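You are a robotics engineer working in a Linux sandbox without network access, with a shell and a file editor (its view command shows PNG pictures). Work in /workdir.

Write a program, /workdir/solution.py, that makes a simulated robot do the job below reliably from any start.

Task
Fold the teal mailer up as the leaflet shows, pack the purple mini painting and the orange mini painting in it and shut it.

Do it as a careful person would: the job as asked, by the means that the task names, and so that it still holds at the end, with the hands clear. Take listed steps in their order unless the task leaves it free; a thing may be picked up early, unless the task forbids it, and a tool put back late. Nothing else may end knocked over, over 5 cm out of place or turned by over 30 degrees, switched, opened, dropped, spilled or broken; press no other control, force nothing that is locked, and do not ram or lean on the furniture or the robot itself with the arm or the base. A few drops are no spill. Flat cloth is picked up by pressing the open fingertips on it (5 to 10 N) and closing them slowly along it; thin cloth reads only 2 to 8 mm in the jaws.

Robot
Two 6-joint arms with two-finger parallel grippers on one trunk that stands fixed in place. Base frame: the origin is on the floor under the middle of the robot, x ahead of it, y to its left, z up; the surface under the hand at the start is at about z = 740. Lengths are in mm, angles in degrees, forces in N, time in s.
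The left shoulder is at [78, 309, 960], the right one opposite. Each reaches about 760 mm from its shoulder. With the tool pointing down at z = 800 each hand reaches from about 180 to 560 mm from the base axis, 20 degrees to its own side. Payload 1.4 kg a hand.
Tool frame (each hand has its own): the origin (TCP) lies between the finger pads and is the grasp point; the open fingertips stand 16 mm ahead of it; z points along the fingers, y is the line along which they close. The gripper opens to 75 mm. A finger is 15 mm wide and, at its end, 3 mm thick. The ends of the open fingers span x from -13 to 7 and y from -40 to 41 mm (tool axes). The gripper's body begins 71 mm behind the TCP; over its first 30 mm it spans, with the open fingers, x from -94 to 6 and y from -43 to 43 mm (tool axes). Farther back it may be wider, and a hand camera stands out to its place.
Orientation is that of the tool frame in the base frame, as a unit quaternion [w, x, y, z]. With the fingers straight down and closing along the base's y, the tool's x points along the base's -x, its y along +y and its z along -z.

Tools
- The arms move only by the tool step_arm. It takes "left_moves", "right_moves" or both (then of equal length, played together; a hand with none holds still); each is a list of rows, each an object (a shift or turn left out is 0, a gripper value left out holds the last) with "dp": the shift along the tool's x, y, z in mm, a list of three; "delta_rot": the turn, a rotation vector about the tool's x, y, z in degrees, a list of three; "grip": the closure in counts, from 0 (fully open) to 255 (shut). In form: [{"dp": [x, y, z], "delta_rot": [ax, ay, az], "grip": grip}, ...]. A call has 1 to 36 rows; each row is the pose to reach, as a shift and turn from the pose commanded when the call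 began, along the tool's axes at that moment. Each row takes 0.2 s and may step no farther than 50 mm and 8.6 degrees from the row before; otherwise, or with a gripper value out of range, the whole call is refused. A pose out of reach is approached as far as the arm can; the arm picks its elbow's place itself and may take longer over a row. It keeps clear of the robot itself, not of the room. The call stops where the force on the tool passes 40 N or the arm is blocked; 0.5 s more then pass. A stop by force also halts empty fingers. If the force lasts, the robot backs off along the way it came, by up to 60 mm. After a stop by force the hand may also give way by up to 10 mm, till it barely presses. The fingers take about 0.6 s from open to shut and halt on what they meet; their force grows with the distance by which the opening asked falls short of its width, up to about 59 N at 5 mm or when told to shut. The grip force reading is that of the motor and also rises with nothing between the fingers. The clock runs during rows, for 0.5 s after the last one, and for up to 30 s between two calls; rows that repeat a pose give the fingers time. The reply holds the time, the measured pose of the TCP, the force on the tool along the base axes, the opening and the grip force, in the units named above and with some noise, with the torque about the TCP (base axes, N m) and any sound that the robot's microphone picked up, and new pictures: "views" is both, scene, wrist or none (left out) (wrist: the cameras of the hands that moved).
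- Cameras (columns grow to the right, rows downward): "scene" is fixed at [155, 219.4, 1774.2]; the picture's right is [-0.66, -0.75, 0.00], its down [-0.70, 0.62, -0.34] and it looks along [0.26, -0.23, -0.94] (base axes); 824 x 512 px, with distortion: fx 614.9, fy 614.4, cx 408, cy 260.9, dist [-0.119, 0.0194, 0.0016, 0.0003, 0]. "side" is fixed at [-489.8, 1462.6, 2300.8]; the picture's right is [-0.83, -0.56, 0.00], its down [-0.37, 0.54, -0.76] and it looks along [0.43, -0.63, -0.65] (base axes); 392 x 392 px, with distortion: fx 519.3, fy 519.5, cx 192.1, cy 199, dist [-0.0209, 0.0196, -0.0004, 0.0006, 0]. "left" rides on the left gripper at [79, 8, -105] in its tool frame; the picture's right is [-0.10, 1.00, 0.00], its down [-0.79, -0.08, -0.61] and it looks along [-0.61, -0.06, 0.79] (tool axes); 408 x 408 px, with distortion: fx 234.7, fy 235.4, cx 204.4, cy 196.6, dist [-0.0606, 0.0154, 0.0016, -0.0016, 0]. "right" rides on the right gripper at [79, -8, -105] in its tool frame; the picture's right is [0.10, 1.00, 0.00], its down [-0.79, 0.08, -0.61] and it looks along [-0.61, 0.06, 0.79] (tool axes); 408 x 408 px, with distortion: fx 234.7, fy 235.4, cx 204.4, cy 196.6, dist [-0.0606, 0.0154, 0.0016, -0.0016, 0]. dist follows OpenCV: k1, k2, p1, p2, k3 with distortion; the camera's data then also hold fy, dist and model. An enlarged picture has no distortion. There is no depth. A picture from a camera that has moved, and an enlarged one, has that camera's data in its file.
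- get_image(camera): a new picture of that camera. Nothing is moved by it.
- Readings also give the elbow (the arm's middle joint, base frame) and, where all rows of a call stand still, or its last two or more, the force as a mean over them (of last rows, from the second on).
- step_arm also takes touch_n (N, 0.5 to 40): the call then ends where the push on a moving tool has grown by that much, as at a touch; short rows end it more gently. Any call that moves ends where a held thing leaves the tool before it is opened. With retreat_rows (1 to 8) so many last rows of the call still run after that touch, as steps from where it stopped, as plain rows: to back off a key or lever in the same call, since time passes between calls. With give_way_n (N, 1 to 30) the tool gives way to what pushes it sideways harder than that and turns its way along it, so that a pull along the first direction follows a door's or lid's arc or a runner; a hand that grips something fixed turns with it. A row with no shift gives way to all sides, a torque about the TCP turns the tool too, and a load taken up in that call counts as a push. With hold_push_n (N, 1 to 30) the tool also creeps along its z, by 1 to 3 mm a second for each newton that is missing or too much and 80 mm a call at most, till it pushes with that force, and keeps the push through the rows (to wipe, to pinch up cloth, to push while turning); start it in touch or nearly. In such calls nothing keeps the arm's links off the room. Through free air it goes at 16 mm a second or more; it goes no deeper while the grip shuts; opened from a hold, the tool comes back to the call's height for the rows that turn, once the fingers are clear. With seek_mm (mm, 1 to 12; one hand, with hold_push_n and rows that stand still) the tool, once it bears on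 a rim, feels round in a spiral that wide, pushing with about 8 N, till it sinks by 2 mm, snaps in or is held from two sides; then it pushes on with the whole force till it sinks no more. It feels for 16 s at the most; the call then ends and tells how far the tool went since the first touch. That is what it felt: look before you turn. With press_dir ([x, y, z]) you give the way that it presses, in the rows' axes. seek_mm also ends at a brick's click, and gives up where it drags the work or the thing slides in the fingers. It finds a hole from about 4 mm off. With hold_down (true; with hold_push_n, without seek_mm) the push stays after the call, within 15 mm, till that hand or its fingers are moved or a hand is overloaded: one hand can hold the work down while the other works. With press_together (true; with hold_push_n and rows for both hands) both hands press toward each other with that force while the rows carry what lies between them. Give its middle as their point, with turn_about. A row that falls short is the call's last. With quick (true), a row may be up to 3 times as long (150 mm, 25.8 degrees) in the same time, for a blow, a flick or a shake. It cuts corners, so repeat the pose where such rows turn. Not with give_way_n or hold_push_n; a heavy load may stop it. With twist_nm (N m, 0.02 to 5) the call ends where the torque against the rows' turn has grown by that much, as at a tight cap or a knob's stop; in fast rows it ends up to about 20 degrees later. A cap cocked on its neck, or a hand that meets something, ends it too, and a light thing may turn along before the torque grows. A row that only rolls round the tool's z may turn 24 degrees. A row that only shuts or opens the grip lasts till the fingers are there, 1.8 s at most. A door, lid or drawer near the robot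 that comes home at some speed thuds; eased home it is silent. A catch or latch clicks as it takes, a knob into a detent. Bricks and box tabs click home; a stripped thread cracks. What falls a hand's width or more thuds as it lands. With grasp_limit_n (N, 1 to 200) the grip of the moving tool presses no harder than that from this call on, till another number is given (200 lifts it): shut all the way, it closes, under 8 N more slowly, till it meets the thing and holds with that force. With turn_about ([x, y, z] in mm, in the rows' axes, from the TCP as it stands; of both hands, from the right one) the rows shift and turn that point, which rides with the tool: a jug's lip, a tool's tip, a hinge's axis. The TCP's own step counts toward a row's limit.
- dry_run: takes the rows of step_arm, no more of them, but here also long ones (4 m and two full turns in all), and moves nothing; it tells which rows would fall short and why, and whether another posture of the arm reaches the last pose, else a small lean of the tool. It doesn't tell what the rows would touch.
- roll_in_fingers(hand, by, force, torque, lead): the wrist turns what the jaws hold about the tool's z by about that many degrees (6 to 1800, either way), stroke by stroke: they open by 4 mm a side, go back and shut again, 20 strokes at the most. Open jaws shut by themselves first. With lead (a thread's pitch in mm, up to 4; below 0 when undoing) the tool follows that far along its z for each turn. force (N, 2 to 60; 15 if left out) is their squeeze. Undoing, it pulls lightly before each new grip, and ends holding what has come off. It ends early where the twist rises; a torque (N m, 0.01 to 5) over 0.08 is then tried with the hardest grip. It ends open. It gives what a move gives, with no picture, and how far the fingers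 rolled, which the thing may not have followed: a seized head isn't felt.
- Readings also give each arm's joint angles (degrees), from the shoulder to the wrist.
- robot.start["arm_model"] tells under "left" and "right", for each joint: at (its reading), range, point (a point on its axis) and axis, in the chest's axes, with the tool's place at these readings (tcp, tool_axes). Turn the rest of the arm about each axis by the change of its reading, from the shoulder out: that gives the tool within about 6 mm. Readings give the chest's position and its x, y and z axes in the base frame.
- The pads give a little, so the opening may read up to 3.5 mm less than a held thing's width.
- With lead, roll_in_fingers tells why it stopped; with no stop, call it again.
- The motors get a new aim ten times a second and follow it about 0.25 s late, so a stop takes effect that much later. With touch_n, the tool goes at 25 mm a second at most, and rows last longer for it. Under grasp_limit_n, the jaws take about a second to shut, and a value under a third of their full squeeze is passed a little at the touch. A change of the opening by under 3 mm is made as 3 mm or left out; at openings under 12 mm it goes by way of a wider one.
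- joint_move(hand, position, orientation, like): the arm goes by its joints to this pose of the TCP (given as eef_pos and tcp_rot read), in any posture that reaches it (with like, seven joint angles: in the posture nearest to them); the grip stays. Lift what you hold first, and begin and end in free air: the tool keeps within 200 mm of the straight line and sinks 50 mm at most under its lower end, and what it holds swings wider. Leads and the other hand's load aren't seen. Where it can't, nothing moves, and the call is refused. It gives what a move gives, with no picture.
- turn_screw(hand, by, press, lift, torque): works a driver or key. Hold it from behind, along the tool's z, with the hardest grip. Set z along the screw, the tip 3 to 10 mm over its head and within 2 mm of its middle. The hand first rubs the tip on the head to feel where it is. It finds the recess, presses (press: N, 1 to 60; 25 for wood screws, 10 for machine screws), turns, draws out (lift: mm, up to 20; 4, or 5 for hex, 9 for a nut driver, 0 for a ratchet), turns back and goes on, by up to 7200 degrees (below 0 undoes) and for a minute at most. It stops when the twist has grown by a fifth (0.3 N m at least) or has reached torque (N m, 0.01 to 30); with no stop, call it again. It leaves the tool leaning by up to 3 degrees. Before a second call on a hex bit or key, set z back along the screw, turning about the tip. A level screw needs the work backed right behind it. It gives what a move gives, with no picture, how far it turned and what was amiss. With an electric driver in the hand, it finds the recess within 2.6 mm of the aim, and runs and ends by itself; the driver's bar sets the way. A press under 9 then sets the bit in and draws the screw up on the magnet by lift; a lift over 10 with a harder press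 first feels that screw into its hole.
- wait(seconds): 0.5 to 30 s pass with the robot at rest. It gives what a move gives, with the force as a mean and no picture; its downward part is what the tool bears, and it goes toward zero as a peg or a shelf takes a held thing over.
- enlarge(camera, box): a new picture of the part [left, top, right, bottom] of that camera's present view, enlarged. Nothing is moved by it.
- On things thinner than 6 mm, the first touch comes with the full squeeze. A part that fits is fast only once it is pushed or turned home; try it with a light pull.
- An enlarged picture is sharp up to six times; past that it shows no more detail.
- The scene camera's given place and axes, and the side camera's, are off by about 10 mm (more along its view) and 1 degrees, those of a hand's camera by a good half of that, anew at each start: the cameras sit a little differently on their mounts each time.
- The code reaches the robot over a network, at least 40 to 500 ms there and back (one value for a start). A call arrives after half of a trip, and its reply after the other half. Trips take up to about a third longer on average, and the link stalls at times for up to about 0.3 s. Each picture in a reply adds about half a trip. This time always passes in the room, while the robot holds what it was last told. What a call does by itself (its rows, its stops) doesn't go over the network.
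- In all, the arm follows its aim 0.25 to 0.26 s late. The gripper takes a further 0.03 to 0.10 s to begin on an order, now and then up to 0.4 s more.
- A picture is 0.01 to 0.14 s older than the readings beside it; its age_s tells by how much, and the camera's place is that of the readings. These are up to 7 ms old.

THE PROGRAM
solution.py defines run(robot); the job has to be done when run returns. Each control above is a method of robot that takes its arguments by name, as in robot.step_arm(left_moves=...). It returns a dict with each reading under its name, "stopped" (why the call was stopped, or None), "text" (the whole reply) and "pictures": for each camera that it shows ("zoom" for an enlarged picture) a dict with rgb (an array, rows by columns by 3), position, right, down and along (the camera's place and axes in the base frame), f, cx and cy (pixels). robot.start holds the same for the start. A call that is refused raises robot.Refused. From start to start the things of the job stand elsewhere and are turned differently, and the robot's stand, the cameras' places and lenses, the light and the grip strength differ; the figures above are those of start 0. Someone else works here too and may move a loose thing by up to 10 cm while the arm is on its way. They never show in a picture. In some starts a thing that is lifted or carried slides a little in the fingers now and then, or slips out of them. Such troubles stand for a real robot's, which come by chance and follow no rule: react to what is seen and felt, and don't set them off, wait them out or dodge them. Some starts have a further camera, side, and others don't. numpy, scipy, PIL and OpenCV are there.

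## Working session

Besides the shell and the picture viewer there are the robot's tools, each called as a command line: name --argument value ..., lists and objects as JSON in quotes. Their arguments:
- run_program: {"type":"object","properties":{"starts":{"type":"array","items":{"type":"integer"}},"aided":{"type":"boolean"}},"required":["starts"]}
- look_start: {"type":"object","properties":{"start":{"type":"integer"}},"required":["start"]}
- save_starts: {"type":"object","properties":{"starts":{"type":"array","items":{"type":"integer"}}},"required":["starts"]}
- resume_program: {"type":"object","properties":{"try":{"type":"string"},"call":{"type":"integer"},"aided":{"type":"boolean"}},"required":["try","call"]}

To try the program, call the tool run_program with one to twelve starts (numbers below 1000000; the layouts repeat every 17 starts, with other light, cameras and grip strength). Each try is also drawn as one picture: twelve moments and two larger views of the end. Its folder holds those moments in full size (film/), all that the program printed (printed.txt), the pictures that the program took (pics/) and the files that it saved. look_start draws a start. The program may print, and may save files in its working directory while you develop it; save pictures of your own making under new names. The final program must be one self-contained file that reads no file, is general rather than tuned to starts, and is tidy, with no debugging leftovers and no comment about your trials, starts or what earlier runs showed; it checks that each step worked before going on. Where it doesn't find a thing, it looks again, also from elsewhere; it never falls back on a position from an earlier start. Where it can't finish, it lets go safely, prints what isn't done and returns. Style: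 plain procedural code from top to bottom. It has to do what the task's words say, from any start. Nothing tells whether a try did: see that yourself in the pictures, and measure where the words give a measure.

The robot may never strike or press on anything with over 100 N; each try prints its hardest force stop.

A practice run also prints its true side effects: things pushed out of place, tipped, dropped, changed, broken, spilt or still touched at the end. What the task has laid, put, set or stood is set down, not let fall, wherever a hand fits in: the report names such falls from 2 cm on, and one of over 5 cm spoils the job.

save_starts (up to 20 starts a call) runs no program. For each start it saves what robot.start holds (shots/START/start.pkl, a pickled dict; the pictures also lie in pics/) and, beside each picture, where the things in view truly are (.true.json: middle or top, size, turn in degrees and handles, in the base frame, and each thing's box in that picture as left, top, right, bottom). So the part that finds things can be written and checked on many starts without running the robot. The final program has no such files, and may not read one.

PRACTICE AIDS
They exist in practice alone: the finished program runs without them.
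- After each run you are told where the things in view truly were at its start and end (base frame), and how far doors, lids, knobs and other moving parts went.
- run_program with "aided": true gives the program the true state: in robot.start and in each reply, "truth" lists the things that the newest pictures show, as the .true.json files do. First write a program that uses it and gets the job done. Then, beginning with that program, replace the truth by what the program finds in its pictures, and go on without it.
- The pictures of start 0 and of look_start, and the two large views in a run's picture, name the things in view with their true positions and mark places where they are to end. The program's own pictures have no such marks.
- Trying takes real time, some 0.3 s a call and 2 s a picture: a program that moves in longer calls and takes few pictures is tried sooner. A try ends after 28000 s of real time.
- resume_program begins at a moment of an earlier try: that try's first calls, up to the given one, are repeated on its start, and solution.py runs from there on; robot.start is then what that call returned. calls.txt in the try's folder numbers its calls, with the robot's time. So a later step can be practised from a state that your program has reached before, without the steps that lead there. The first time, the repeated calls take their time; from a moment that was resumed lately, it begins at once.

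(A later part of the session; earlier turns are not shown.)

resume_program --try "045_start11" --call 249 --aided true

```text
start 11: the program ran to its end; ended at 569 s after 78 calls; force stops 0; side effects: none; picture: runs/046_start11/film.png
truly, at the start (base frame, mm): teal mailer middle [405.0, 61.0, 741.0], turned -70.0 degrees; purple mini painting middle [314.0, -186.0, 749.0], turned -115.0 degrees; teal mailer inside top [409.0, 62.0, 743.0], turned -70.0 degrees; orange mini painting middle [477.0, -279.0, 749.0], turned 2.0 degrees; teal mailer left front ear middle [285.0, 134.0, 741.0], turned to -0.0 degrees (shut 90.0, open 0.0); teal mailer front wall middle [323.0, 30.0, 741.0], turned to 0.0 degrees (shut 90.0, open 0.0); teal mailer left outer wall middle [363.0, 173.0, 741.0], turned to -0.0 degrees (shut 90.0, open 0.0); teal mailer left wall top middle [351.0, 206.0, 741.0], turned to 0.0 degrees (shut 90.0, open 0.0); teal mailer right front ear middle [362.0, -72.0, 741.0], turned to -0.0 degrees (shut 90.0, open 0.0); teal mailer left inner wall middle [339.0, 238.0, 741.0], turned to 0.0 degrees (shut 90.0, open 0.0); teal mailer right inner wall middle [471.0, -117.0, 741.0], turned to 0.0 degrees (shut 90.0, open 0.0); teal mailer left back ear middle [448.0, 194.0, 741.0], turned to 0.0 degrees (shut 90.0, open 0.0); teal mailer right wall top middle [459.0, -84.0, 741.0], turned to 0.0 degrees (shut 90.0, open 0.0); teal mailer back wall middle [488.0, 91.0, 741.0], turned to -0.0 degrees (shut 90.0, open 0.0); teal mailer right outer wall middle [447.0, -52.0, 741.0], turned to -0.0 degrees (shut 90.0, open 0.0); teal mailer right back ear middle [524.0, -12.0, 741.0], turned to 0.0 degrees (shut 90.0, open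 0.0)
truly, at the end (base frame, mm): teal mailer middle [337.0, 51.0, 742.0], turned -116.0 degrees; purple mini painting middle [278.0, -337.0, 749.0], turned 179.0 degrees; teal mailer inside top [340.0, 50.0, 743.0], turned -116.0 degrees; orange mini painting middle [498.0, -341.0, 749.0], turned -1.0 degrees; teal mailer right lid wing middle [362.0, -72.0, 858.0], turned to -2.2 degrees (shut 90.0, open 0.0); teal mailer left front ear middle [329.0, 177.0, 771.0], turned to -1.2 degrees (shut 90.0, open 0.0); teal mailer right back ear middle [344.0, -74.0, 771.0], turned to 0.6 degrees (shut 90.0, open 0.0); teal mailer right inner wall middle [255.0, -119.0, 743.0], turned to 1.1 degrees (shut 90.0, open 0.0); teal mailer right wall top middle [270.0, -88.0, 742.0], turned to 1.0 degrees (shut 90.0, open 0.0); teal mailer right front ear middle [233.0, -21.0, 771.0], turned to -1.7 degrees (shut 90.0, open 0.0); teal mailer right outer wall middle [285.0, -57.0, 742.0], turned to -0.0 degrees (shut 90.0, open 0.0); teal mailer tuck flap middle [416.0, 13.0, 940.0], turned to -1.3 degrees (shut 90.0, open 0.0); teal mailer lid middle [404.0, 19.0, 858.0], turned to 1.4 degrees (shut 90.0, open 0.0); teal mailer left lid wing middle [448.0, 109.0, 858.0], turned to 0.1 degrees (shut 90.0, open 0.0); teal mailer front wall middle [282.0, 78.0, 772.0], turned to 81.7 degrees (shut 90.0, open 0.0); teal mailer left outer wall middle [389.0, 160.0, 742.0], turned to 0.0 degrees (shut 90.0, open 0.0)
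truly, parts that move: teal mailer left front ear turns from 90 (shut) to 0 (open) degrees: -0 at the start, -7.7 to 0.2 on the way, -1.2 at the end; teal mailer front wall turns from 90 (shut) to 0 (open) degrees: 0 at the start, 0 to 138.7 on the way, 81.7 at the end; teal mailer left outer wall turns from 90 (shut) to 0 (open) degrees: -0 at the start, -0.1 to 2.4 on the way, 0 at the end; teal mailer left wall top turns from 90 (shut) to 0 (open) degrees: 0 at the start, 0 to 5.2 on the way, 0.4 at the end; teal mailer right front ear turns from 90 (shut) to 0 (open) degrees: -0 at the start, -8.5 to 27.6 on the way, -1.7 at the end; teal mailer left inner wall turns from 90 (shut) to 0 (open) degrees: 0 at the start, 0 to 0 on the way, -0 at the end; teal mailer right inner wall turns from 90 (shut) to 0 (open) degrees: 0 at the start, 0 to 1.3 on the way, 1.1 at the end; teal mailer left back ear turns from 90 (shut) to 0 (open) degrees: 0 at the start, -6.2 to 0.1 on the way, -1.4 at the end
   t448 r [  70.2 -102.4    1.9] e[ 4.8  4.7 -0.1] o74.8/0.1
  T448 in box [392.0, 42.0, 741.0] -91.0 0 BW=46 FW=18 RBE=18 RFE=28 RLW=-5
[14:F0.9 e3,2,-2][23:F1.1 e3,-1,-3][33:F1.2 e2,-1,-2][42:F1.6 e2,-4,-4][42:F1.7 e3,-4,-3][52:F2.2 e2,-6,-5][52:F2.6 e2,-6,-4][52:F2.9 e2,-5,-4][61:F3.5 e2,-7,-6][61:F3.7 e2,-3,-3][71:F4.0 e1,-3,-2][80:F4.0 e2,-1,-2][89:F4.1 e-1,-2,-1][99:F3.8 e-7,4,7][108:F4.2 e-8,3,9][118:F5.2 e-8,2,11][127:F4.6 e-5,4,4][137:F4.3 e-2,1,0][146:F5.1 e-5,-3,4]   t479 r [ 64.9 -18.6  38.8] e[-5.1 -2.4  4.1] o74.8/0.1 l [-24.9  33.4   7. ] e[0.1 3.4 4. ] o0.0/35.4
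  T479 held box [393.0, 41.0, 741.0] -90.0 0 BW=46 FW=139 LFE=-8 RBE=18 RFE=-8 RLW=-5 RWTp=1
  T490 rest box [393.0, 41.0, 742.0] -90.0 0 BW=46 FW=82 LFE=-1 RBE=18 RFE=-2 RLW=-5 RWTp=1
== ck front1 291 t490
   t518 r [105.7 140.2  47.5] e[ 1.7 -1.2 -3.1] o0.0/39.1
  T518 in box [393.0, 41.0, 742.0] -90.0 0 BW=46 FW=82 LFE=-1 RBE=18 RFE=-2 RLW=-5 RWTp=1 TF=-1
[48:F1.0 e0,-1,-2][57:F1.0 e0,-1,-3][67:F1.1 e-0,0,-2][76:F0.9 e-0,-2,-1][85:F1.3 e1,3,2][94:F0.9 e-1,-3,1][104:F0.8 e1,-1,1][113:F1.1 e1,3,-1][122:F1.3 e1,2,-0][131:F1.4 e0,-0,1][141:F1.6 e-0,-1,3][150:F2.7 e1,1,7][150:F3.4 e1,-1,5]   t546 r [ 58.5 -33.9  63.5] e[ 0.5 -1.1  4.6] o0.0/39.2 l [-146.2  -39.9    5. ] e[-0.2  0.1  2. ] o0.0/35.5
  T546 held box [375.0, 36.0, 742.0] -97.0 0 BW=139 FW=82 LBE=-6 LFE=-1 L=8 RBE=-6 RFE=-2 RLW=-2 ROW=-6 RWTp=1 TF=-1
  T557 rest box [375.0, 36.0, 742.0] -97.0 0 BW=80 FW=82 LBE=-1 LFE=-1 L=1 RFE=-2 RLW=-2 ROW=-6 RWTp=1 TF=-1
== ck back 327 t569
```

```bash
cd /workdir; ls; ls dev dev/src; ls runs | tail -5; wc -l dev/src/*
```

```text
__pycache__
dev
pics
runs
shots
solution.py
start0
tab.py
dev:
b.sh
cal.py
cal11.pkl
cal2.py
cal3.py
cal8.pkl
chk.py
clr.py
d1.py
d2.py
d3.py
d4.py
d5.py
d6.py
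e1.py
e10.py
e2.py
e3.py
e4.py
e5.py
e6.py
e7.py
e8.py
e9.py
fake.py
g1.py
g2.py
hand.py
hook.py
kin.py
lib0.py
log0.pkl
mk.py
mont.py
o1.py
o2.py
o3.py
o4.py
opt.py
plot.py
pnp.pkl
pnp.py
rect.py
res.py
src
stiff.py
stiff2.py
sub.py
t1.py
t2.py
t_loop.py
top.py
wd.py
x1.py
x2.py
x3.py

dev/src:
10_head.py
20_arm.py
30_model.py
40_vision.py
50_handle.py
60_fold.py
90_main.py
042_start11
043_start11
044_start11
045_start11
046_start11
   71 dev/src/10_head.py
  269 dev/src/20_arm.py
   82 dev/src/30_model.py
  328 dev/src/40_vision.py
  161 dev/src/50_handle.py
  269 dev/src/60_fold.py
   30 dev/src/90_main.py
 1210 total
```

```bash
cd /workdir/dev; cat src/10_head.py src/20_arm.py src/30_model.py
```

```text
"""Fold the teal mailer, pack the two mini paintings and shut it.

Lengths are in mm, angles in degrees, forces in N. The mailer's frame has its
origin on the table under the middle of the base panel, X to the right wall,
Y to the lid and Z up.
"""
import re

import cv2
import numpy as np
from scipy.optimize import least_squares
from scipy.spatial.transform import Rotation

S = {}  # what is known about the arms and the things, filled in by run()
SIDE = {"left": 1, "right": -1}
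OTHER = {"left": "right", "right": "left"}
TABLE = 740.0


class Trouble(Exception):
    """A step could not be done or did not have its effect."""


# ---------------------------------------------------------------- geometry

def vec(*values):
    return np.array(values, float)


UP = vec(0, 0, 1)


def unit(v):
    return np.asarray(v, float) / np.linalg.norm(v)


def sin(degrees):
    return np.sin(np.radians(degrees))


def cos(degrees):
    return np.cos(np.radians(degrees))


def wrap(degrees):
    return (degrees + 180) % 360 - 180


def rot(vector):
    """Rotation matrix of a rotation vector in degrees."""
    return cv2.Rodrigues(np.radians(np.asarray(vector, float)))[0]


def rotvec(matrix):
    return np.degrees(Rotation.from_matrix(matrix).as_rotvec())


def tool_axes(z, y):
    """Orientation with the fingers along z that closes as nearly along y as it can."""
    z = unit(z)
    y = unit(y - z * (z @ y))
    return np.column_stack([np.cross(y, z), y, z])


def leaning(toward, degrees):
    """Direction of the fingers when the wrist leans that far toward a level direction."""
    return -UP * cos(degrees) - unit(toward) * sin(degrees)


DOWN = tool_axes(-UP, vec(0, 1, 0))

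# ---------------------------------------------------------------- the arms

WRIST_TO_TCP = vec(44.05, 0, 166.25)
FLANGE = vec([0, 0, 1], [0, 1, 0], [-1, 0, 0])
TIP = vec(2, 0, 16)  # end of the shut fingers, in the tool frame
STIFFNESS = np.radians([80, 80, 80, 10, 10, 10])  # N m for each degree of lag
FRICTION = vec(.25, .85, .58, .52, .57, .38)  # lag at which a joint starts to move
FLEX = vec(.04, .04, .04, .4, .4, .4)  # degrees for each N m, unseen by the motors
PLAY = vec(.19, .05, .04, .07, .06, .06)
SHUT, OPEN = 0.0, 75.0
GRIP = 20


def arm_pose(hand, q):
    """TCP, orientation, and the joints' axes and places for six joint angles."""
    swing = rot([0, 0, q[0]])
    base = vec(60, 300 * SIDE[hand], 960)
    upper, fore, link = (swing @ rot([0, a, 0]) for a in np.cumsum(q[1:4]))
    shoulder = base + swing @ vec(20, 0, 0)
    elbow = shoulder + upper @ vec(0, 0, 264)
    pitch = elbow + fore @ vec(245, 0, 60)
    wrist = pitch + link @ vec(74.05, 0, 0)
    yawed = link @ rot([0, 0, q[4]])
    axes = yawed @ rot([q[5], 0, 0]) @ FLANGE
    joints = vec(UP, swing[:, 1], swing[:, 1], swing[:, 1], link[:, 2], yawed[:, 0])
    return wrist + axes @ WRIST_TO_TCP, axes, joints, vec(base, shoulder, elbow, pitch, wrist, wrist)


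def arm_joints(hand, tcp, axes):
    """Joint angles for a pose, and how many degrees they stay within their ranges."""
    wrist = tcp - axes @ WRIST_TO_TCP - vec(60, 300 * SIDE[hand], 960)
    swing = np.arctan2(wrist[1], wrist[0])
    m = rot([0, 0, -np.degrees(swing)]) @ axes @ FLANGE.T
    pitch = np.arctan2(-m[2, 0], m[0, 0])
    r = np.hypot(*wrist[:2]) - 20 - 74.05 * np.cos(pitch)
    z = wrist[2] + 74.05 * np.sin(pitch)
    upper, fore = 264.0, np.hypot(245, 60)
    spare = upper + fore - np.hypot(r, z)
    d = min(np.hypot(r, z), upper + fore - .01)
    shoulder = np.arctan2(r, z) - np.arccos((upper ** 2 + d * d - fore ** 2) / (2 * upper * d))
    elbow = np.pi - np.arccos((upper ** 2 + fore ** 2 - d * d) / (2 * upper * fore)) - np.arctan2(245, 60)
    q = np.degrees([swing, shoulder, elbow, pitch - shoulder - elbow,
                    np.arcsin(np.clip(m[1, 0], -1, 1)), np.arctan2(-m[1, 2], m[1, 1])])
    return q, min(88 - abs(q[3]), 88 - abs(q[4]), 118 - abs(q[5]), 85 - q[2], q[2] + 70, spare - 2)


def weight_torque(hand, q):
    _, axes, joints, at = arm_pose(hand, q)
    masses = [(1.4, (at[1] + at[2]) / 2, 2), (1.0, (at[2] + at[3]) / 2, 3), (.45, (at[3] + at[4]) / 2, 4),
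              (.4, at[4] + axes @ vec(0, 0, 25), 5), (.7, at[4] + axes @ vec(2, 0, 85), 6)]
    torque = np.zeros(6)
    for kg, centre, carried_by in masses:
        lever = (centre - at[:carried_by]) / 1000
        torque[:carried_by] += (joints[:carried_by] * np.cross(lever, -9.81 * kg * UP)).sum(1)
    return torque


def lever_arms(hand, q, tip):
    """Joint torques (rows) for unit forces (columns) at a point of the tool."""
    tcp, axes, joints, at = arm_pose(hand, q)
    return np.cross(joints, tcp + axes @ tip - at) / 1000


def give(hand, q, lead, load):
    """How far the links stand from the motors' readings, apart from the zero offsets."""
    return FLEX * (weight_torque(hand, q) - load) - PLAY * lead / FRICTION


def read_pose(hand):
    reply = S["reply"]
    w, x, y, z = reply[hand + "_tcp_rot"]
    return vec(*reply[hand + "_eef_pos"]), Rotation.from_quat([x, y, z, w]).as_matrix()


def read_joints(hand):
    """The links' angles as well as they are known, without the zero offsets."""
    arm = S[hand]
    q = arm_joints(hand, *read_pose(hand))[0]
    return q + give(hand, q, arm["lead"], lever_arms(hand, q, arm["tip"]) @ arm["push"])


def true_pose(hand):
    return arm_pose(hand, read_joints(hand) + S[hand]["zero"])[:2]


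def true_tip(hand):
    tcp, axes = true_pose(hand)
    return tcp + axes @ S[hand]["tip"]


def opening(hand):
    return S["reply"][hand + "_opening"]


def take_over(hand):
    """Start planning afresh from where the arm stands."""
    arm = S[hand]
    arm.update(command=read_pose(hand), lead=np.zeros(6), trim=np.zeros(6), push=np.zeros(3))
    arm["pose"] = true_pose(hand)


def way(point, axes, width=None, push=(0, 0, 0), tip=TIP):
    """A waypoint: where a point of the tool is to be, and the force that it is to exert."""
    return dict(point=vec(*point), axes=axes, width=width, push=vec(*push), tip=tip)


def raised(waypoint, height):
    """The waypoint higher up, without its push."""
    return dict(waypoint, point=waypoint["point"] + height * UP, push=np.zeros(3))


def beam_gap(hand, q, width):
    """How far the hand and its wrist stay from the beam that carries the arms."""
    tcp, axes, _, joints = arm_pose(hand, q)
    jaw = 22 + width / 2
    parts = vec((85, 0, -118), (-44, 0, -100), (-80, -30, -70), (-80, 30, -70), (0, jaw, -50), (0, -jaw, -50))
    beyond = np.vstack([joints[3:5], tcp + parts @ axes.T])[:, ::2] - (159, 852)
    distance = np.linalg.norm(np.maximum(beyond, 0), axis=1) + np.minimum(beyond.max(1), 0)
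    return (distance - (49, 38, 22, 37, 16, 16, 20, 20)).min()


def margin(hand, waypoint):
    """About how many degrees the command for a waypoint stays within what the arm may do."""
    q, spare = arm_joints(hand, waypoint["point"] - waypoint["axes"] @ waypoint["tip"], waypoint["axes"])
    if spare < 0:
        return spare
    q = q - S[hand]["zero"] + lever_arms(hand, q, waypoint["tip"]) @ waypoint["push"] * (1 / STIFFNESS + FLEX)
    width = OPEN if waypoint["width"] is None else waypoint["width"]
    return min(arm_joints(hand, *arm_pose(hand, q)[:2])[1], beam_gap(hand, q, width) / 3)


def motor_aim(hand, tcp, axes, push, tip):
    """Joint command that gets the tool to a true pose against friction, flex and a load."""
    arm = S[hand]
    q = arm_joints(hand, tcp, axes)[0]
    arm["lead"] = np.clip(arm["lead"] + 6 * (q - arm_joints(hand, *arm["pose"])[0]), -FRICTION, FRICTION)
    arm.update(pose=(tcp, axes), push=push, tip=tip)
    load = lever_arms(hand, q, tip) @ push
    return q - arm["zero"] - give(hand, q, arm["lead"], load) + arm["lead"] + arm["trim"] + load / STIFFNESS


def send(rows, **options):
    """Play lists of (joint command, opening), one for each hand that moves.

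    Card that comes away from a finger pad ends a call early; the rest is then played on.
    """
    done, total = 0, len(next(iter(rows.values())))
    for _ in range(total // 30 + 8):
        steps = {}
        for hand, own in rows.items():
            start, start_axes = S[hand]["command"]
            poses = [arm_pose(hand, q)[:2] for q, _ in own[done:done + 33]]
            steps[hand] = vec(*[np.r_[start_axes.T @ (tcp - start), rotvec(start_axes.T @ axes)] for tcp, axes in poses])
            S[hand]["command"] = poses[-1]
        extra = int(max(max(np.linalg.norm(own[0, :3]) / 48, np.linalg.norm(own[0, 3:]) / 8.4) for own in steps.values()))
        moves = {}
        for hand, own in steps.items():
            eased = [own[0] * (k + 1) / (extra + 1) for k in range(extra)] + list(own)
            moves[hand + "_moves"] = [dict(dp=step[:3].tolist(), delta_rot=step[3:].tolist()) for step in eased]
            for row, (_, width) in zip(moves[hand + "_moves"][extra:], rows[hand][done:]):
                if width is not None:
                    row["grip"] = int(np.clip(round(255 * (1 - width / OPEN)), 0, 255))
        reply = S["reply"] = S["robot"].step_arm(**moves, **options)
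        S["clicks"] += "click" in reply["text"]
        if reply["stopped"] and "left the tool" in reply["text"]:
            done = min(total - 1, done + max(0, int(re.search(r"in row (\d+)", reply["text"])[1]) - 1 - extra))
            for hand in rows:
                S[hand]["command"] = read_pose(hand)
        elif reply["stopped"] or "out of reach" in reply["text"]:
            raise Trouble("a move was cut short: %s" % (reply["stopped"] or "out of reach"))
        else:
            done += 33
            if done >= total:
                return
    raise Trouble("a move was cut short again and again")


def move(paths, step=22, turn=5, dwell=0, **options):
    """Take each hand in paths along straight lines through its waypoints, all in step."""
    for hand, path in paths.items():
        if min(arm_joints(hand, w["point"] - w["axes"] @ w["tip"], w["axes"])[1] for w in path) < 0:
            raise Trouble("the %s arm can't reach a waypoint" % hand)
    rows = {hand: [] for hand in paths}
    for index in range(max(map(len, paths.values()))):
        legs, count = {}, 1
        for hand, path in paths.items():
            goal = path[min(index, len(path) - 1)]
            tcp, axes = S[hand]["pose"]
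            point, push = tcp + axes @ goal["tip"], S[hand]["push"]
            shift, twist, more = goal["point"] - point, rotvec(axes.T @ goal["axes"]), goal["push"] - push
            legs[hand] = point, axes, push, shift, twist, more, goal
            count = max(count, np.linalg.norm(shift) / step, np.linalg.norm(twist) / turn, np.linalg.norm(more) / 1.5)
        for part in np.linspace(0, 1, int(np.ceil(count)) + 1)[1:]:
            for hand, (point, axes, push, shift, twist, more, goal) in legs.items():
                now = axes @ rot(twist * part)
                q = motor_aim(hand, point + shift * part - now @ goal["tip"], now, push + more * part, goal["tip"])
                rows[hand].append((q, goal["width"]))
    send({hand: own + own[-1:] * dwell for hand, own in rows.items()}, **options)


def settle(*hands):
    """Nudge free hands the rest of the way that joint friction kept them from."""
    for _ in range(3):
        rows = {}
        for hand in hands:
            arm = S[hand]
            tcp, axes = arm["pose"]
            if np.linalg.norm(true_tip(hand) - tcp - axes @ arm["tip"]) < .9:
                continue
            error = arm_joints(hand, tcp, axes)[0] - read_joints(hand) - arm["zero"]
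            lag = error + arm["lead"] + arm["trim"]
            sign = np.sign(error)
            lead = np.where(abs(error) > .07, sign * np.maximum(sign * lag, .75 * FRICTION), lag - error)
            arm["lead"] = np.clip(lead, -FRICTION, FRICTION)
            arm["trim"] = np.clip(lead - arm["lead"], -FRICTION, FRICTION)
            rows[hand] = [(motor_aim(hand, tcp, axes, arm["push"], arm["tip"]), None)]
        if not rows:
            return
        send(rows)


def here(hand, shift=(0, 0, 0), width=None, push=(0, 0, 0)):
    """The hand's present waypoint, shifted."""
    tcp, axes = S[hand]["pose"]
    tip = S[hand]["tip"]
    return way(tcp + axes @ tip + shift, axes, width, push, tip)


def eased(hand):
    """A waypoint where the hand has truly got to, with no push."""
    return dict(here(hand), point=true_tip(hand))


def catch_up(points, share=(1, 1, 1), most=25):
    """Aim farther and farther beyond given points, till fingertips that are held back get there."""
    for _ in range(4):
        lags = {hand: (point - true_tip(hand)) * share for hand, point in points.items()}
        if max(map(np.linalg.norm, lags.values())) < 1.5:
            return
        paths = {hand: [here(hand, .8 * lag, push=S[hand]["push"])] for hand, lag in lags.items()}
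        if max(np.linalg.norm(paths[hand][0]["point"] - point) for hand, point in points.items()) > most:
            return
        move(paths, step=4)


def swing_path(hand, goal, floor):
    """Waypoints to goal by way of the joints, so that no joint passes its end, kept above floor."""
    start = arm_joints(hand, *S[hand]["pose"])[0]
    end = arm_joints(hand, goal["point"] - goal["axes"] @ goal["tip"], goal["axes"])[0]
    first = S[hand]["pose"][0] + S[hand]["pose"][1] @ goal["tip"]
    path = []
    for part in np.linspace(0, 1, 2 + int(np.abs(end - start).max() / 12))[1:]:
        tcp, axes = arm_pose(hand, start + (end - start) * part)[:2]
        point = tcp + axes @ goal["tip"]
        point[2] = max(point[2], min(floor, first[2] + (goal["point"][2] - first[2]) * part))
        path.append(dict(goal, point=point, axes=axes))
    return path


def travel(goals):
    """Swing hands through free air to their goals."""
    paths = {hand: swing_path(hand, goal, TABLE + 200) for hand, goal in goals.items()}
    move(paths, step=36, turn=6.5, grasp_limit_n=200)


def park(*hands):
    travel({hand: way((290, 260 * SIDE[hand], 960), rot(-25 * SIDE[hand] * UP) @ rot([0, -5, 0]) @ DOWN, OPEN) for hand in hands})


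# ---------------------------------------------------------------- the mailer's shape

def mirrored(half):
    """Outline from its right half."""
    return half + [(-x, y) for x, y in half[::-1] if x]


def make_panels():
    """For each panel: its parent, a point of its crease, the way it extends, and its flat outline."""
    panels = {
        "base": (None, (0, 0), (0, 0), mirrored([(88.2, -56.5), (88.2, 56.5)])),
        "front": ("base", (0, -56.5), (0, -1), mirrored(
            [(0, -108.5), (5.5, -109.9), (9.5, -113.9), (10.9, -119.3), (85.8, -119.3), (85.8, -56.5)])),
        "back": ("base", (0, 56.5), (0, 1), mirrored([(85.8, 56.5), (85.8, 119.4)])),
        "lid": ("back", (0, 119.4), (0, 1), mirrored([(77.8, 119.4), (77.8, 228.6)])),
        "flap": ("lid", (0, 228.6), (0, 1), mirrored(
            [(72.5, 228.6), (72.5, 262), (70.8, 270.6), (66, 278), (58.9, 282.7), (50.2, 284.3)])),
    }
    ear = [(85, 59.8), (133.6, 59.8), (137.6, 63.8), (137.6, 101.4), (112.3, 115.4), (85, 117.2)]
    for hand in SIDE:
        s = -SIDE[hand]
        sided = {
            "front ear": ("front", 85, [(x, -y) for x, y in ear]),
            "back ear": ("back", 85, ear),
            "outer": ("base", 88.2, [(88.2, -57.9), (151.7, -57.9), (151.7, 57.9), (88.2, 57.9)]),
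            "top": (hand + " outer", 151.2, [(151.7, -53.7), (158, -53.7), (158, 53.7), (151.7, 53.7)]),
            "inner": (hand + " top", 158, [(158, -53.7), (219.4, -50.8), (219.4, -40), (222.5, -38.3), (222.5, -20.3),
                                           (219.4, -18.5), (219.4, 18.5), (222.5, 20.3), (222.5, 38.3), (219.4, 40),
                                           (219.4, 50.8), (158, 53.7)]),
            "wing": ("lid", 77.3, [(77.8, 122.1), (85.9, 123.3), (95, 126.9), (104.1, 133.5), (113, 142.1),
                                   (122, 153.7), (130.9, 167.4), (130.9, 202.5), (77.8, 221.2)]),
        }
        for name, (parent, crease, outline) in sided.items():
            panels[hand + " " + name] = (parent, (s * crease, 0), (s, 0), [(s * x, y) for x, y in outline])
    return panels


PANELS = make_panels()
HALF = 1.5  # half the card's thickness


def edge_samples(outline):
    """Points along an outline in the card's middle plane, and their outward normals."""
    corners = vec(*outline)
    following = np.roll(corners, -1, 0)
    sense = np.sign((corners[:, 0] * following[:, 1] - corners[:, 1] * following[:, 0]).sum())
    points, normals = [], []
    for a, b in zip(corners, following):
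        length = np.linalg.norm(b - a)
        for along in np.linspace(2, length - 2, int(length / 4)) if length > 6 else []:
            points.append([*(a + (b - a) * along / length), HALF])
            normals.append(sense * vec(b[1] - a[1], a[0] - b[0], 0) / length)
    return vec(*points), vec(*normals)


EDGES = {name: edge_samples(panel[3]) for name, panel in PANELS.items()}


def panel_frames(place, folds):
    """Rotation and shift that take each panel from the flat blank to where it stands."""
    frames = {}
    for name, (parent, crease, outward, _) in PANELS.items():
        if parent is None:
            frames[name] = rot([0, 0, place[2]]), vec(place[0], place[1], TABLE)
            continue
        turn = rot(np.cross(vec(*outward, 0), UP) * folds.get(name, 0))
        pivot = vec(*crease, HALF)
        axes, shift = frames[parent]
        frames[name] = axes @ turn, shift + axes @ (pivot - turn @ pivot)
    return frames


def at(x, y, z):
    """A point of the mailer's frame in the base frame."""
    return vec(S["place"][0], S["place"][1], TABLE) + along(x, y, z)


def along(x, y, z):
    """A direction of the mailer's frame in the base frame."""
    return rot([0, 0, S["place"][2]]) @ vec(x, y, z)
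```

```bash
cd /workdir/dev; cat src/40_vision.py
```

```text
# ---------------------------------------------------------------- seeing

def camera_of(picture):
    u, _, v = np.linalg.svd(np.column_stack([picture["right"], picture["down"], picture["along"]]))
    return dict(position=vec(*picture["position"]), axes=u @ v, rgb=picture["rgb"].astype(np.float32),
                focal=vec(picture["f"], picture.get("fy", picture["f"])), centre=vec(picture["cx"], picture["cy"]),
                dist=picture.get("dist", [0] * 5))


def shifted(camera, change):
    """The camera turned about and shifted along its own axes."""
    return dict(camera, axes=camera["axes"] @ rot(change[:3]), position=camera["position"] + camera["axes"] @ change[3:])


def mounted(camera, hand, zero, mount):
    """A hand's camera where it truly is, given the joints' zero offsets and the mount's error."""
    tcp, axes = arm_pose(hand, camera["joints"] + zero)[:2]
    position, turn = camera["in_tool"]
    return shifted(dict(camera, position=tcp + axes @ position, axes=axes @ turn), mount)


def photo(name):
    """A new picture with the best known place of its camera."""
    camera = camera_of(S["robot"].get_image(camera=name)["pictures"][name])
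    if name == "scene":
        return shifted(camera, S["scene error"])
    tcp, axes = read_pose(name)
    camera.update(joints=read_joints(name), in_tool=(axes.T @ (camera["position"] - tcp), axes.T @ camera["axes"]))
    return mounted(camera, name, S[name]["zero"], S[name]["mount"])


def project(camera, points):
    """Pixels of points; those behind or far beside the camera land well outside the picture."""
    local = (points - camera["position"]) @ camera["axes"]
    depth = np.maximum(local[..., 2], 5)
    x, y = local[..., 0] / depth, local[..., 1] / depth
    k1, k2, p1, p2 = camera["dist"][:4]
    r2 = np.minimum(x * x + y * y, 2)
    scale, xy = 1 + k1 * r2 + k2 * r2 * r2, np.clip(x * y, -1, 1)
    bent = np.stack([x * scale + 2 * p1 * xy + p2 * (r2 + 2 * np.minimum(x * x, 2)),
                     y * scale + 2 * p2 * xy + p1 * (r2 + 2 * np.minimum(y * y, 2))], -1)
    return camera["centre"] + camera["focal"] * bent


def sample(image, pixels):
    pixels = pixels.astype(np.float32)
    return cv2.remap(image, pixels[..., 0], pixels[..., 1], cv2.INTER_LINEAR)


def tealness(rgb):
    return (rgb[..., 1] - rgb[..., 0]) / (rgb[..., 1] + rgb[..., 0] + 20)


def table_grid(centre, reach, cell, height=0):
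    """Points of a level plane as a picture whose rows go along x and whose columns go along y."""
    steps = np.arange(-reach, reach + 1, cell)
    x, y = np.meshgrid(centre[0] + steps, centre[1] + steps, indexing="ij")
    return np.stack([x, y, np.full(x.shape, TABLE + height)], -1)


def silhouette(camera, frames):
    mask = np.zeros(camera["rgb"].shape[:2], np.uint8)
    for name, (axes, shift) in frames.items():
        corners = vec(*PANELS[name][3])
        steps = np.linspace(corners, np.roll(corners, -1, 0), 4, endpoint=False, axis=1).reshape(-1, 2)
        for z in (0, 2 * HALF):
            pixels = project(camera, np.c_[steps, np.full(len(steps), z)] @ axes.T + shift)
            cv2.fillPoly(mask, [np.round(pixels * 8).astype(np.int32)], 255, shift=3)
    return mask


def search_mailer(camera, place, folds, reach, turns):
    """The place within reach of a guess, and among the given turns, where the mailer's shape fits best."""
    cell, size = 5, 300
    rgb = sample(camera["rgb"], project(camera, table_grid(place, size + reach, cell, 3)))
    seen = np.where(tealness(rgb) > .12, 1, np.where(rgb[..., 0] > 80, -1, 0)).astype(np.float32)
    above = dict(camera, rgb=np.zeros((400, 400)), axes=DOWN, focal=vec(1, 1) * .5 * (camera["position"][2] - TABLE),
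                 centre=vec(200, 200) + .5 * (place[:2] - camera["position"][:2]) * (1, -1), dist=[0] * 5)
    pixels = project(above, table_grid(place, size, cell, 3))
    best = -np.inf, place
    for turn in turns:
        shape = sample(silhouette(above, panel_frames(place + (0, 0, turn), folds)), pixels) / np.float32(255)
        score = cv2.matchTemplate(seen, 1.5 * shape - .5 * cv2.dilate(shape, np.ones((9, 9))), cv2.TM_CCORR)
        i, j = np.unravel_index(score.argmax(), score.shape)
        best = max(best, (score[i, j] / shape.sum(), place + (i * cell - reach, j * cell - reach, turn)),
                   key=lambda pair: pair[0])
    return best


def match_outline(camera, place, folds, reach):
    """Find the mailer's rim against its background within reach pixels of where the model has it."""
    frames = panel_frames(place, folds)
    mask = silhouette(camera, frames)
    offsets = np.arange(-reach - 6, reach + 6.1, .5)
    matches, expected = {}, 0
    for name, (axes, shift) in frames.items():
        points, normals = EDGES[name]

        def pixels_of(flat):
            return project(camera, flat @ axes.T + shift)

        middle = pixels_of(points)
        across = (pixels_of(points + np.cross(UP, normals)) - middle)[:, ::-1] * (1, -1)
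        across /= np.linalg.norm(across, axis=1)[:, None] + 1e-9
        across *= np.sign(((pixels_of(points + normals) - middle) * across).sum(1))[:, None]
        points = points + np.sign(((pixels_of(points + UP) - middle) * across).sum(1))[:, None] * HALF * UP
        pixels = pixels_of(points)
        rim = (sample(mask, (pixels + 2 * across)[None])[0] < 60) & (sample(mask, (pixels - 2 * across)[None])[0] > 200)
        if not rim.any():
            continue
        points, pixels, across = points[rim], pixels[rim], across[rim]
        rgb = sample(camera["rgb"], pixels[:, None] + across[:, None] * offsets[None, :, None])
        teal, red = tealness(rgb), rgb[..., 0]
        plausible = (np.maximum(teal[:, :-24], teal[:, 6:-18]) > .12) & (teal[:, 18:-6] < .02) & (red[:, 18:-6] > 70)
        rise = red[:, 14:-10] - red[:, 10:-14]
        peak = np.clip(np.where(plausible, rise, 0).argmax(1), 1, rise.shape[1] - 2)
        row = np.arange(len(peak))
        before, top, after = (rise[row, peak + k] for k in (-1, 0, 1))
        found = offsets[12 + peak] + np.clip(.25 * (before - after) / np.minimum(before - 2 * top + after, -1e-3), -.3, .3)
        good = plausible[row, peak] & (top > 15)
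        expected += len(points)
        if good.any():
            matches[name] = points[good], (pixels + across * found[:, None])[good], across[good]
    return matches, expected


def misfit(camera, place, folds, matches):
    """Distance in pixels of each matched rim point from the model."""
    frames = panel_frames(place, folds)
    points = np.vstack([m[0] @ frames[name][0].T + frames[name][1] for name, m in matches.items()])
    found, across = (np.vstack([m[k] for m in matches.values()]) for k in (1, 2))
    return ((project(camera, points) - found) * across).sum(1)


def fit_outline(model, values, weights, reaches=(24, 14, 8, 4, 3)):
    """Adjust values till model(values) = (camera, place, folds) fits the picture.

    Returns the values, the matches, and the number and share of rim points that agree.
    """
    prior = vec(*values)
    for reach in reaches:
        matches, expected = match_outline(*model(values), reach)
        if sum(len(m[0]) for m in matches.values()) < 15:
            return prior, {}, 0, 0
        values = least_squares(lambda v: np.r_[misfit(*model(v), matches), (v - prior) * weights], values,
                               loss="cauchy", f_scale=reach / 5, x_scale=1.0, max_nfev=12).x
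    agree = (abs(misfit(*model(values), matches)) < 1).sum()
    return values, matches, agree, agree / expected


def fit_camera(camera, place):
    """Where a camera stands, judged by the flat blank at a given place."""
    rough = search_mailer(camera, place, {}, 60, range(-12, 13, 4))[1]
    turn = rot([0, 0, place[2] - rough[2]])
    camera = dict(camera, axes=turn @ camera["axes"],
                  position=turn @ (camera["position"] - vec(*rough[:2], 0)) + vec(*place[:2], 0))
    change, matches, agree, share = fit_outline(lambda v: (shifted(camera, v), place, {}), np.zeros(6), .02)
    return shifted(camera, change), matches, agree, share


def calibration_views(hand, count):
    """Safe poses, as unlike as can be, from which the hand's camera sees the blank."""
    random = np.random.default_rng(0)
    views = []
    for _ in range(2500):
        point = vec(random.uniform(300, 480), SIDE[hand] * random.uniform(-60, 260), TABLE + random.uniform(70, 150))
        side = random.uniform(0, 360)
        axes = rot(vec(cos(side), sin(side), 0) * random.uniform(0, 50)) @ rot(UP * random.uniform(-90, 90)) @ DOWN
        lens, sight, wrist = point + axes @ vec(77, 0, -121), axes @ vec(-.61, 0, .79), point + axes @ vec(-46, 0, -182)
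        if sight[2] > -.55 or lens[2] < TABLE + 140 or min(lens[0], wrist[0] - 40) < 220 or wrist[1] < -300:
            continue
        q, spare = arm_joints(hand, point - axes @ TIP, axes)
        off = np.linalg.norm(lens + sight * (TABLE - lens[2]) / sight[2] - at(0, 40, 0))
        if spare > 12:
            views.append((off, q, way(point, axes, OPEN)))
    views = sorted(views, key=lambda view: view[0])
    views = views[:max(3 * count, sum(view[0] < 110 for view in views))]
    chosen = views[:1]
    while len(chosen) < count:
        chosen.append(max(views, key=lambda view: min(np.linalg.norm((view[1] - c[1]) * (2, 1, 1, 1, 1.5, .7)) for c in chosen)))
    return [view[2] for view in sorted(chosen, key=lambda view: view[1][5])]


def calibrate():
    """Find the joints' zero offsets and the cameras' mounts from pictures of the flat blank.

    Returns the pictures, or none if they don't agree, as when the blank was moved meanwhile.
    """
    shots = []
    for hand in SIDE:
        for view in calibration_views(hand, 9):
            travel({hand: view})
            camera = photo(hand)
            _, matches, agree, share = fit_camera(camera, S["place"])
            if agree > 100 and share > .45:
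                shots.append((hand, camera, matches))
        park(hand)
    if min(sum(shot[0] == hand for shot in shots) for hand in SIDE) < 5:
        return []

    def errors(v):
        own = {"left": v[:12], "right": v[12:24]}
        return np.concatenate([misfit(mounted(camera, hand, own[hand][:6], own[hand][6:]), S["place"] + v[24:], {}, matches)
                               for hand, camera, matches in shots])

    weights = np.r_[np.tile([10, 10, 10, 2, 2, 2, 10, 10, 10, 1, 1, 1], 2), 0, 0, 0]
    v = least_squares(lambda v: np.r_[errors(v), v * weights], np.zeros(27), loss="soft_l1", f_scale=3, max_nfev=20).x
    if np.percentile(abs(errors(v)), 90) > 1.5:
        return []
    S["left"].update(zero=v[:6], mount=v[6:12])
    S["right"].update(zero=v[12:18], mount=v[18:24])
    S["place"] = S["place"] + v[24:]
    for hand in SIDE:
        S[hand]["pose"] = true_pose(hand)
    return [mounted(camera, hand, S[hand]["zero"], S[hand]["mount"]) for hand, camera, _ in shots]


def overviews():
    """Pictures from all three cameras, with the hands parked."""
    park("left", "right")
    return [photo(name) for name in ("left", "right", "scene")]


def find_blank():
    """Find the flat blank anywhere on the table."""
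    for _ in range(3):
        found = [(*search_mailer(camera, vec(380, 100, 0), {}, 300, range(-180, 180, 6)), camera) for camera in overviews()]
        score, S["place"], _ = max(found, key=lambda entry: entry[0])
        if score > .5:
            return
        travel({hand: way((330, 160 * SIDE[hand], 960), DOWN, OPEN) for hand in SIDE})
    raise Trouble("the flat mailer was not found")


def measure_table(cameras):
    """The table's near edge, its right edge, and how far ahead it is free."""
    cell = 5
    grid = table_grid((450, -50), 600, cell)
    xs, ys = grid[:, 0, 0], grid[0, :, 1]
    blank = np.zeros(grid.shape[:2], np.uint8)
    for name, (axes, shift) in panel_frames(S["place"], {}).items():
        corners = np.pad(vec(*PANELS[name][3]), ((0, 0), (0, 1))) @ axes.T + shift
        cv2.fillPoly(blank, [np.int32((corners[:, 1::-1] - (ys[0], xs[0])) / cell)], 1)
    beside = cv2.dilate(blank, np.ones((13, 13))) > cv2.dilate(blank, np.ones((7, 7)))
    free = blank > 0
    for camera in cameras:
        rgb = sample(camera["rgb"], project(camera, grid))
        tint = np.log((rgb[..., ::2] + 5) / (rgb[..., 1:2] + 5))
        lit = (rgb[..., 0] > 80) & (tint[..., 1] < -.1) & (tint[..., 0] > -.05)
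        if (lit & beside).sum() > 50:
            free |= lit & (np.linalg.norm(tint - np.median(tint[lit & beside], 0), axis=-1) < .09)
    free = cv2.morphologyEx(free.astype(np.uint8), cv2.MORPH_CLOSE, np.ones((5, 5)))
    free = cv2.morphologyEx(free, cv2.MORPH_OPEN, np.ones((5, 5))) > 0
    middle = free[:, (ys > -130) & (ys < 190)]
    near = xs[np.argmax(middle.mean(1) > .3)]
    far = xs[np.argmax(((middle.mean(1) < .75) & (xs > 560)) | (xs > 850))]
    right = ys[np.argmax(free[(xs > near + 60) & (xs < 560)].mean(0) > .25)]
    S["table"] = dict(near=near, far=far, right=right)


def fit_mailer(camera, loose):
    """Fit the mailer's place and the loose folds to a picture; True if that explains it."""
    def model(v):
        return camera, v[:3], dict(S["folds"], **dict(zip(loose, v[3:])))

    start = np.r_[S["place"], [S["folds"].get(name, 0) for name in loose]]
    values, _, agree, share = fit_outline(model, start, np.r_[.1, .1, .2, np.full(len(loose), .05)])
    if agree < 40 or share < .3:
        return False
    _, S["place"], S["folds"] = model(values)
    return True


def locate(hand, loose=()):
    """Bring the mailer's place up to date from a hand's camera, looking from elsewhere if need be."""
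    camera = photo(hand)
    if fit_mailer(camera, loose):
        return
    last = S["place"]
    for camera in [camera, photo("scene")]:
        S["place"] = search_mailer(camera, last, S["folds"], 120, range(-40, 41, 5))[1]
        if fit_mailer(camera, loose):
            return
    S["place"] = last
    raise Trouble("the mailer was not found")


# ---------------------------------------------------------------- the paintings

PAINTING = vec(102, 51, 18)
CORNERS = vec(*[(x, y, z) for x in (-.5, .5) for y in (-.5, .5) for z in (0, 1)]) * PAINTING


def paint_mask(rgb, colour):
    red, green, blue = np.moveaxis(cv2.GaussianBlur(rgb, (0, 0), .7) + 8, -1, 0)
    if colour == "purple":
        return (blue > 1.13 * green) & (red > .98 * green) & (blue - green > 9)
    return (red > 1.36 * green) & (red > 1.7 * blue) & (red > 70)


def see_painting(camera, colour, height=0):
    """Place (x, y, turn) of a painting that lies at a height, and its misfit in mm; None if not in view."""
    mask = paint_mask(camera["rgb"], colour).astype(np.uint8)
    grid = table_grid((400, -60), 480, 3, height + PAINTING[2] / 2)
    pixels = project(camera, grid)
    flat = cv2.morphologyEx(sample(mask, pixels), cv2.MORPH_CLOSE, np.ones((7, 7)))
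    flat[grid[..., 0] < S["table"]["near"] - 60] = 0
    count, labels, stats, _ = cv2.connectedComponentsWithStats(flat)
    if count < 2 or stats[1:, 4].max() < 200:
        return None
    blob = labels == 1 + stats[1:, 4].argmax()
    (x, y), (first, second), turn = cv2.minAreaRect(grid[blob][:, :2].astype(np.float32))
    region = np.zeros_like(mask)
    cv2.fillConvexPoly(region, cv2.convexHull(np.int32(pixels[cv2.dilate(blob.astype(np.uint8), np.ones((5, 5))) > 0])), 1)
    ways = np.array([(cos(a), sin(a)) for a in range(0, 360, 10)]).T
    extent = (np.argwhere(mask & region)[:, ::-1] @ ways).max(0)
    scale = np.linalg.norm(camera["position"] - (x, y, TABLE)) / camera["focal"][0]

    def errors(v):
        corners = CORNERS @ rot([0, 0, v[2]]).T + (v[0], v[1], TABLE + height)
        return ((project(camera, corners) @ ways).max(0) - extent) * scale

    fit = least_squares(errors, [x, y, turn if first > second else turn + 90], loss="soft_l1", f_scale=1.5)
    return fit.x, np.sqrt(np.mean(errors(fit.x) ** 2))
```

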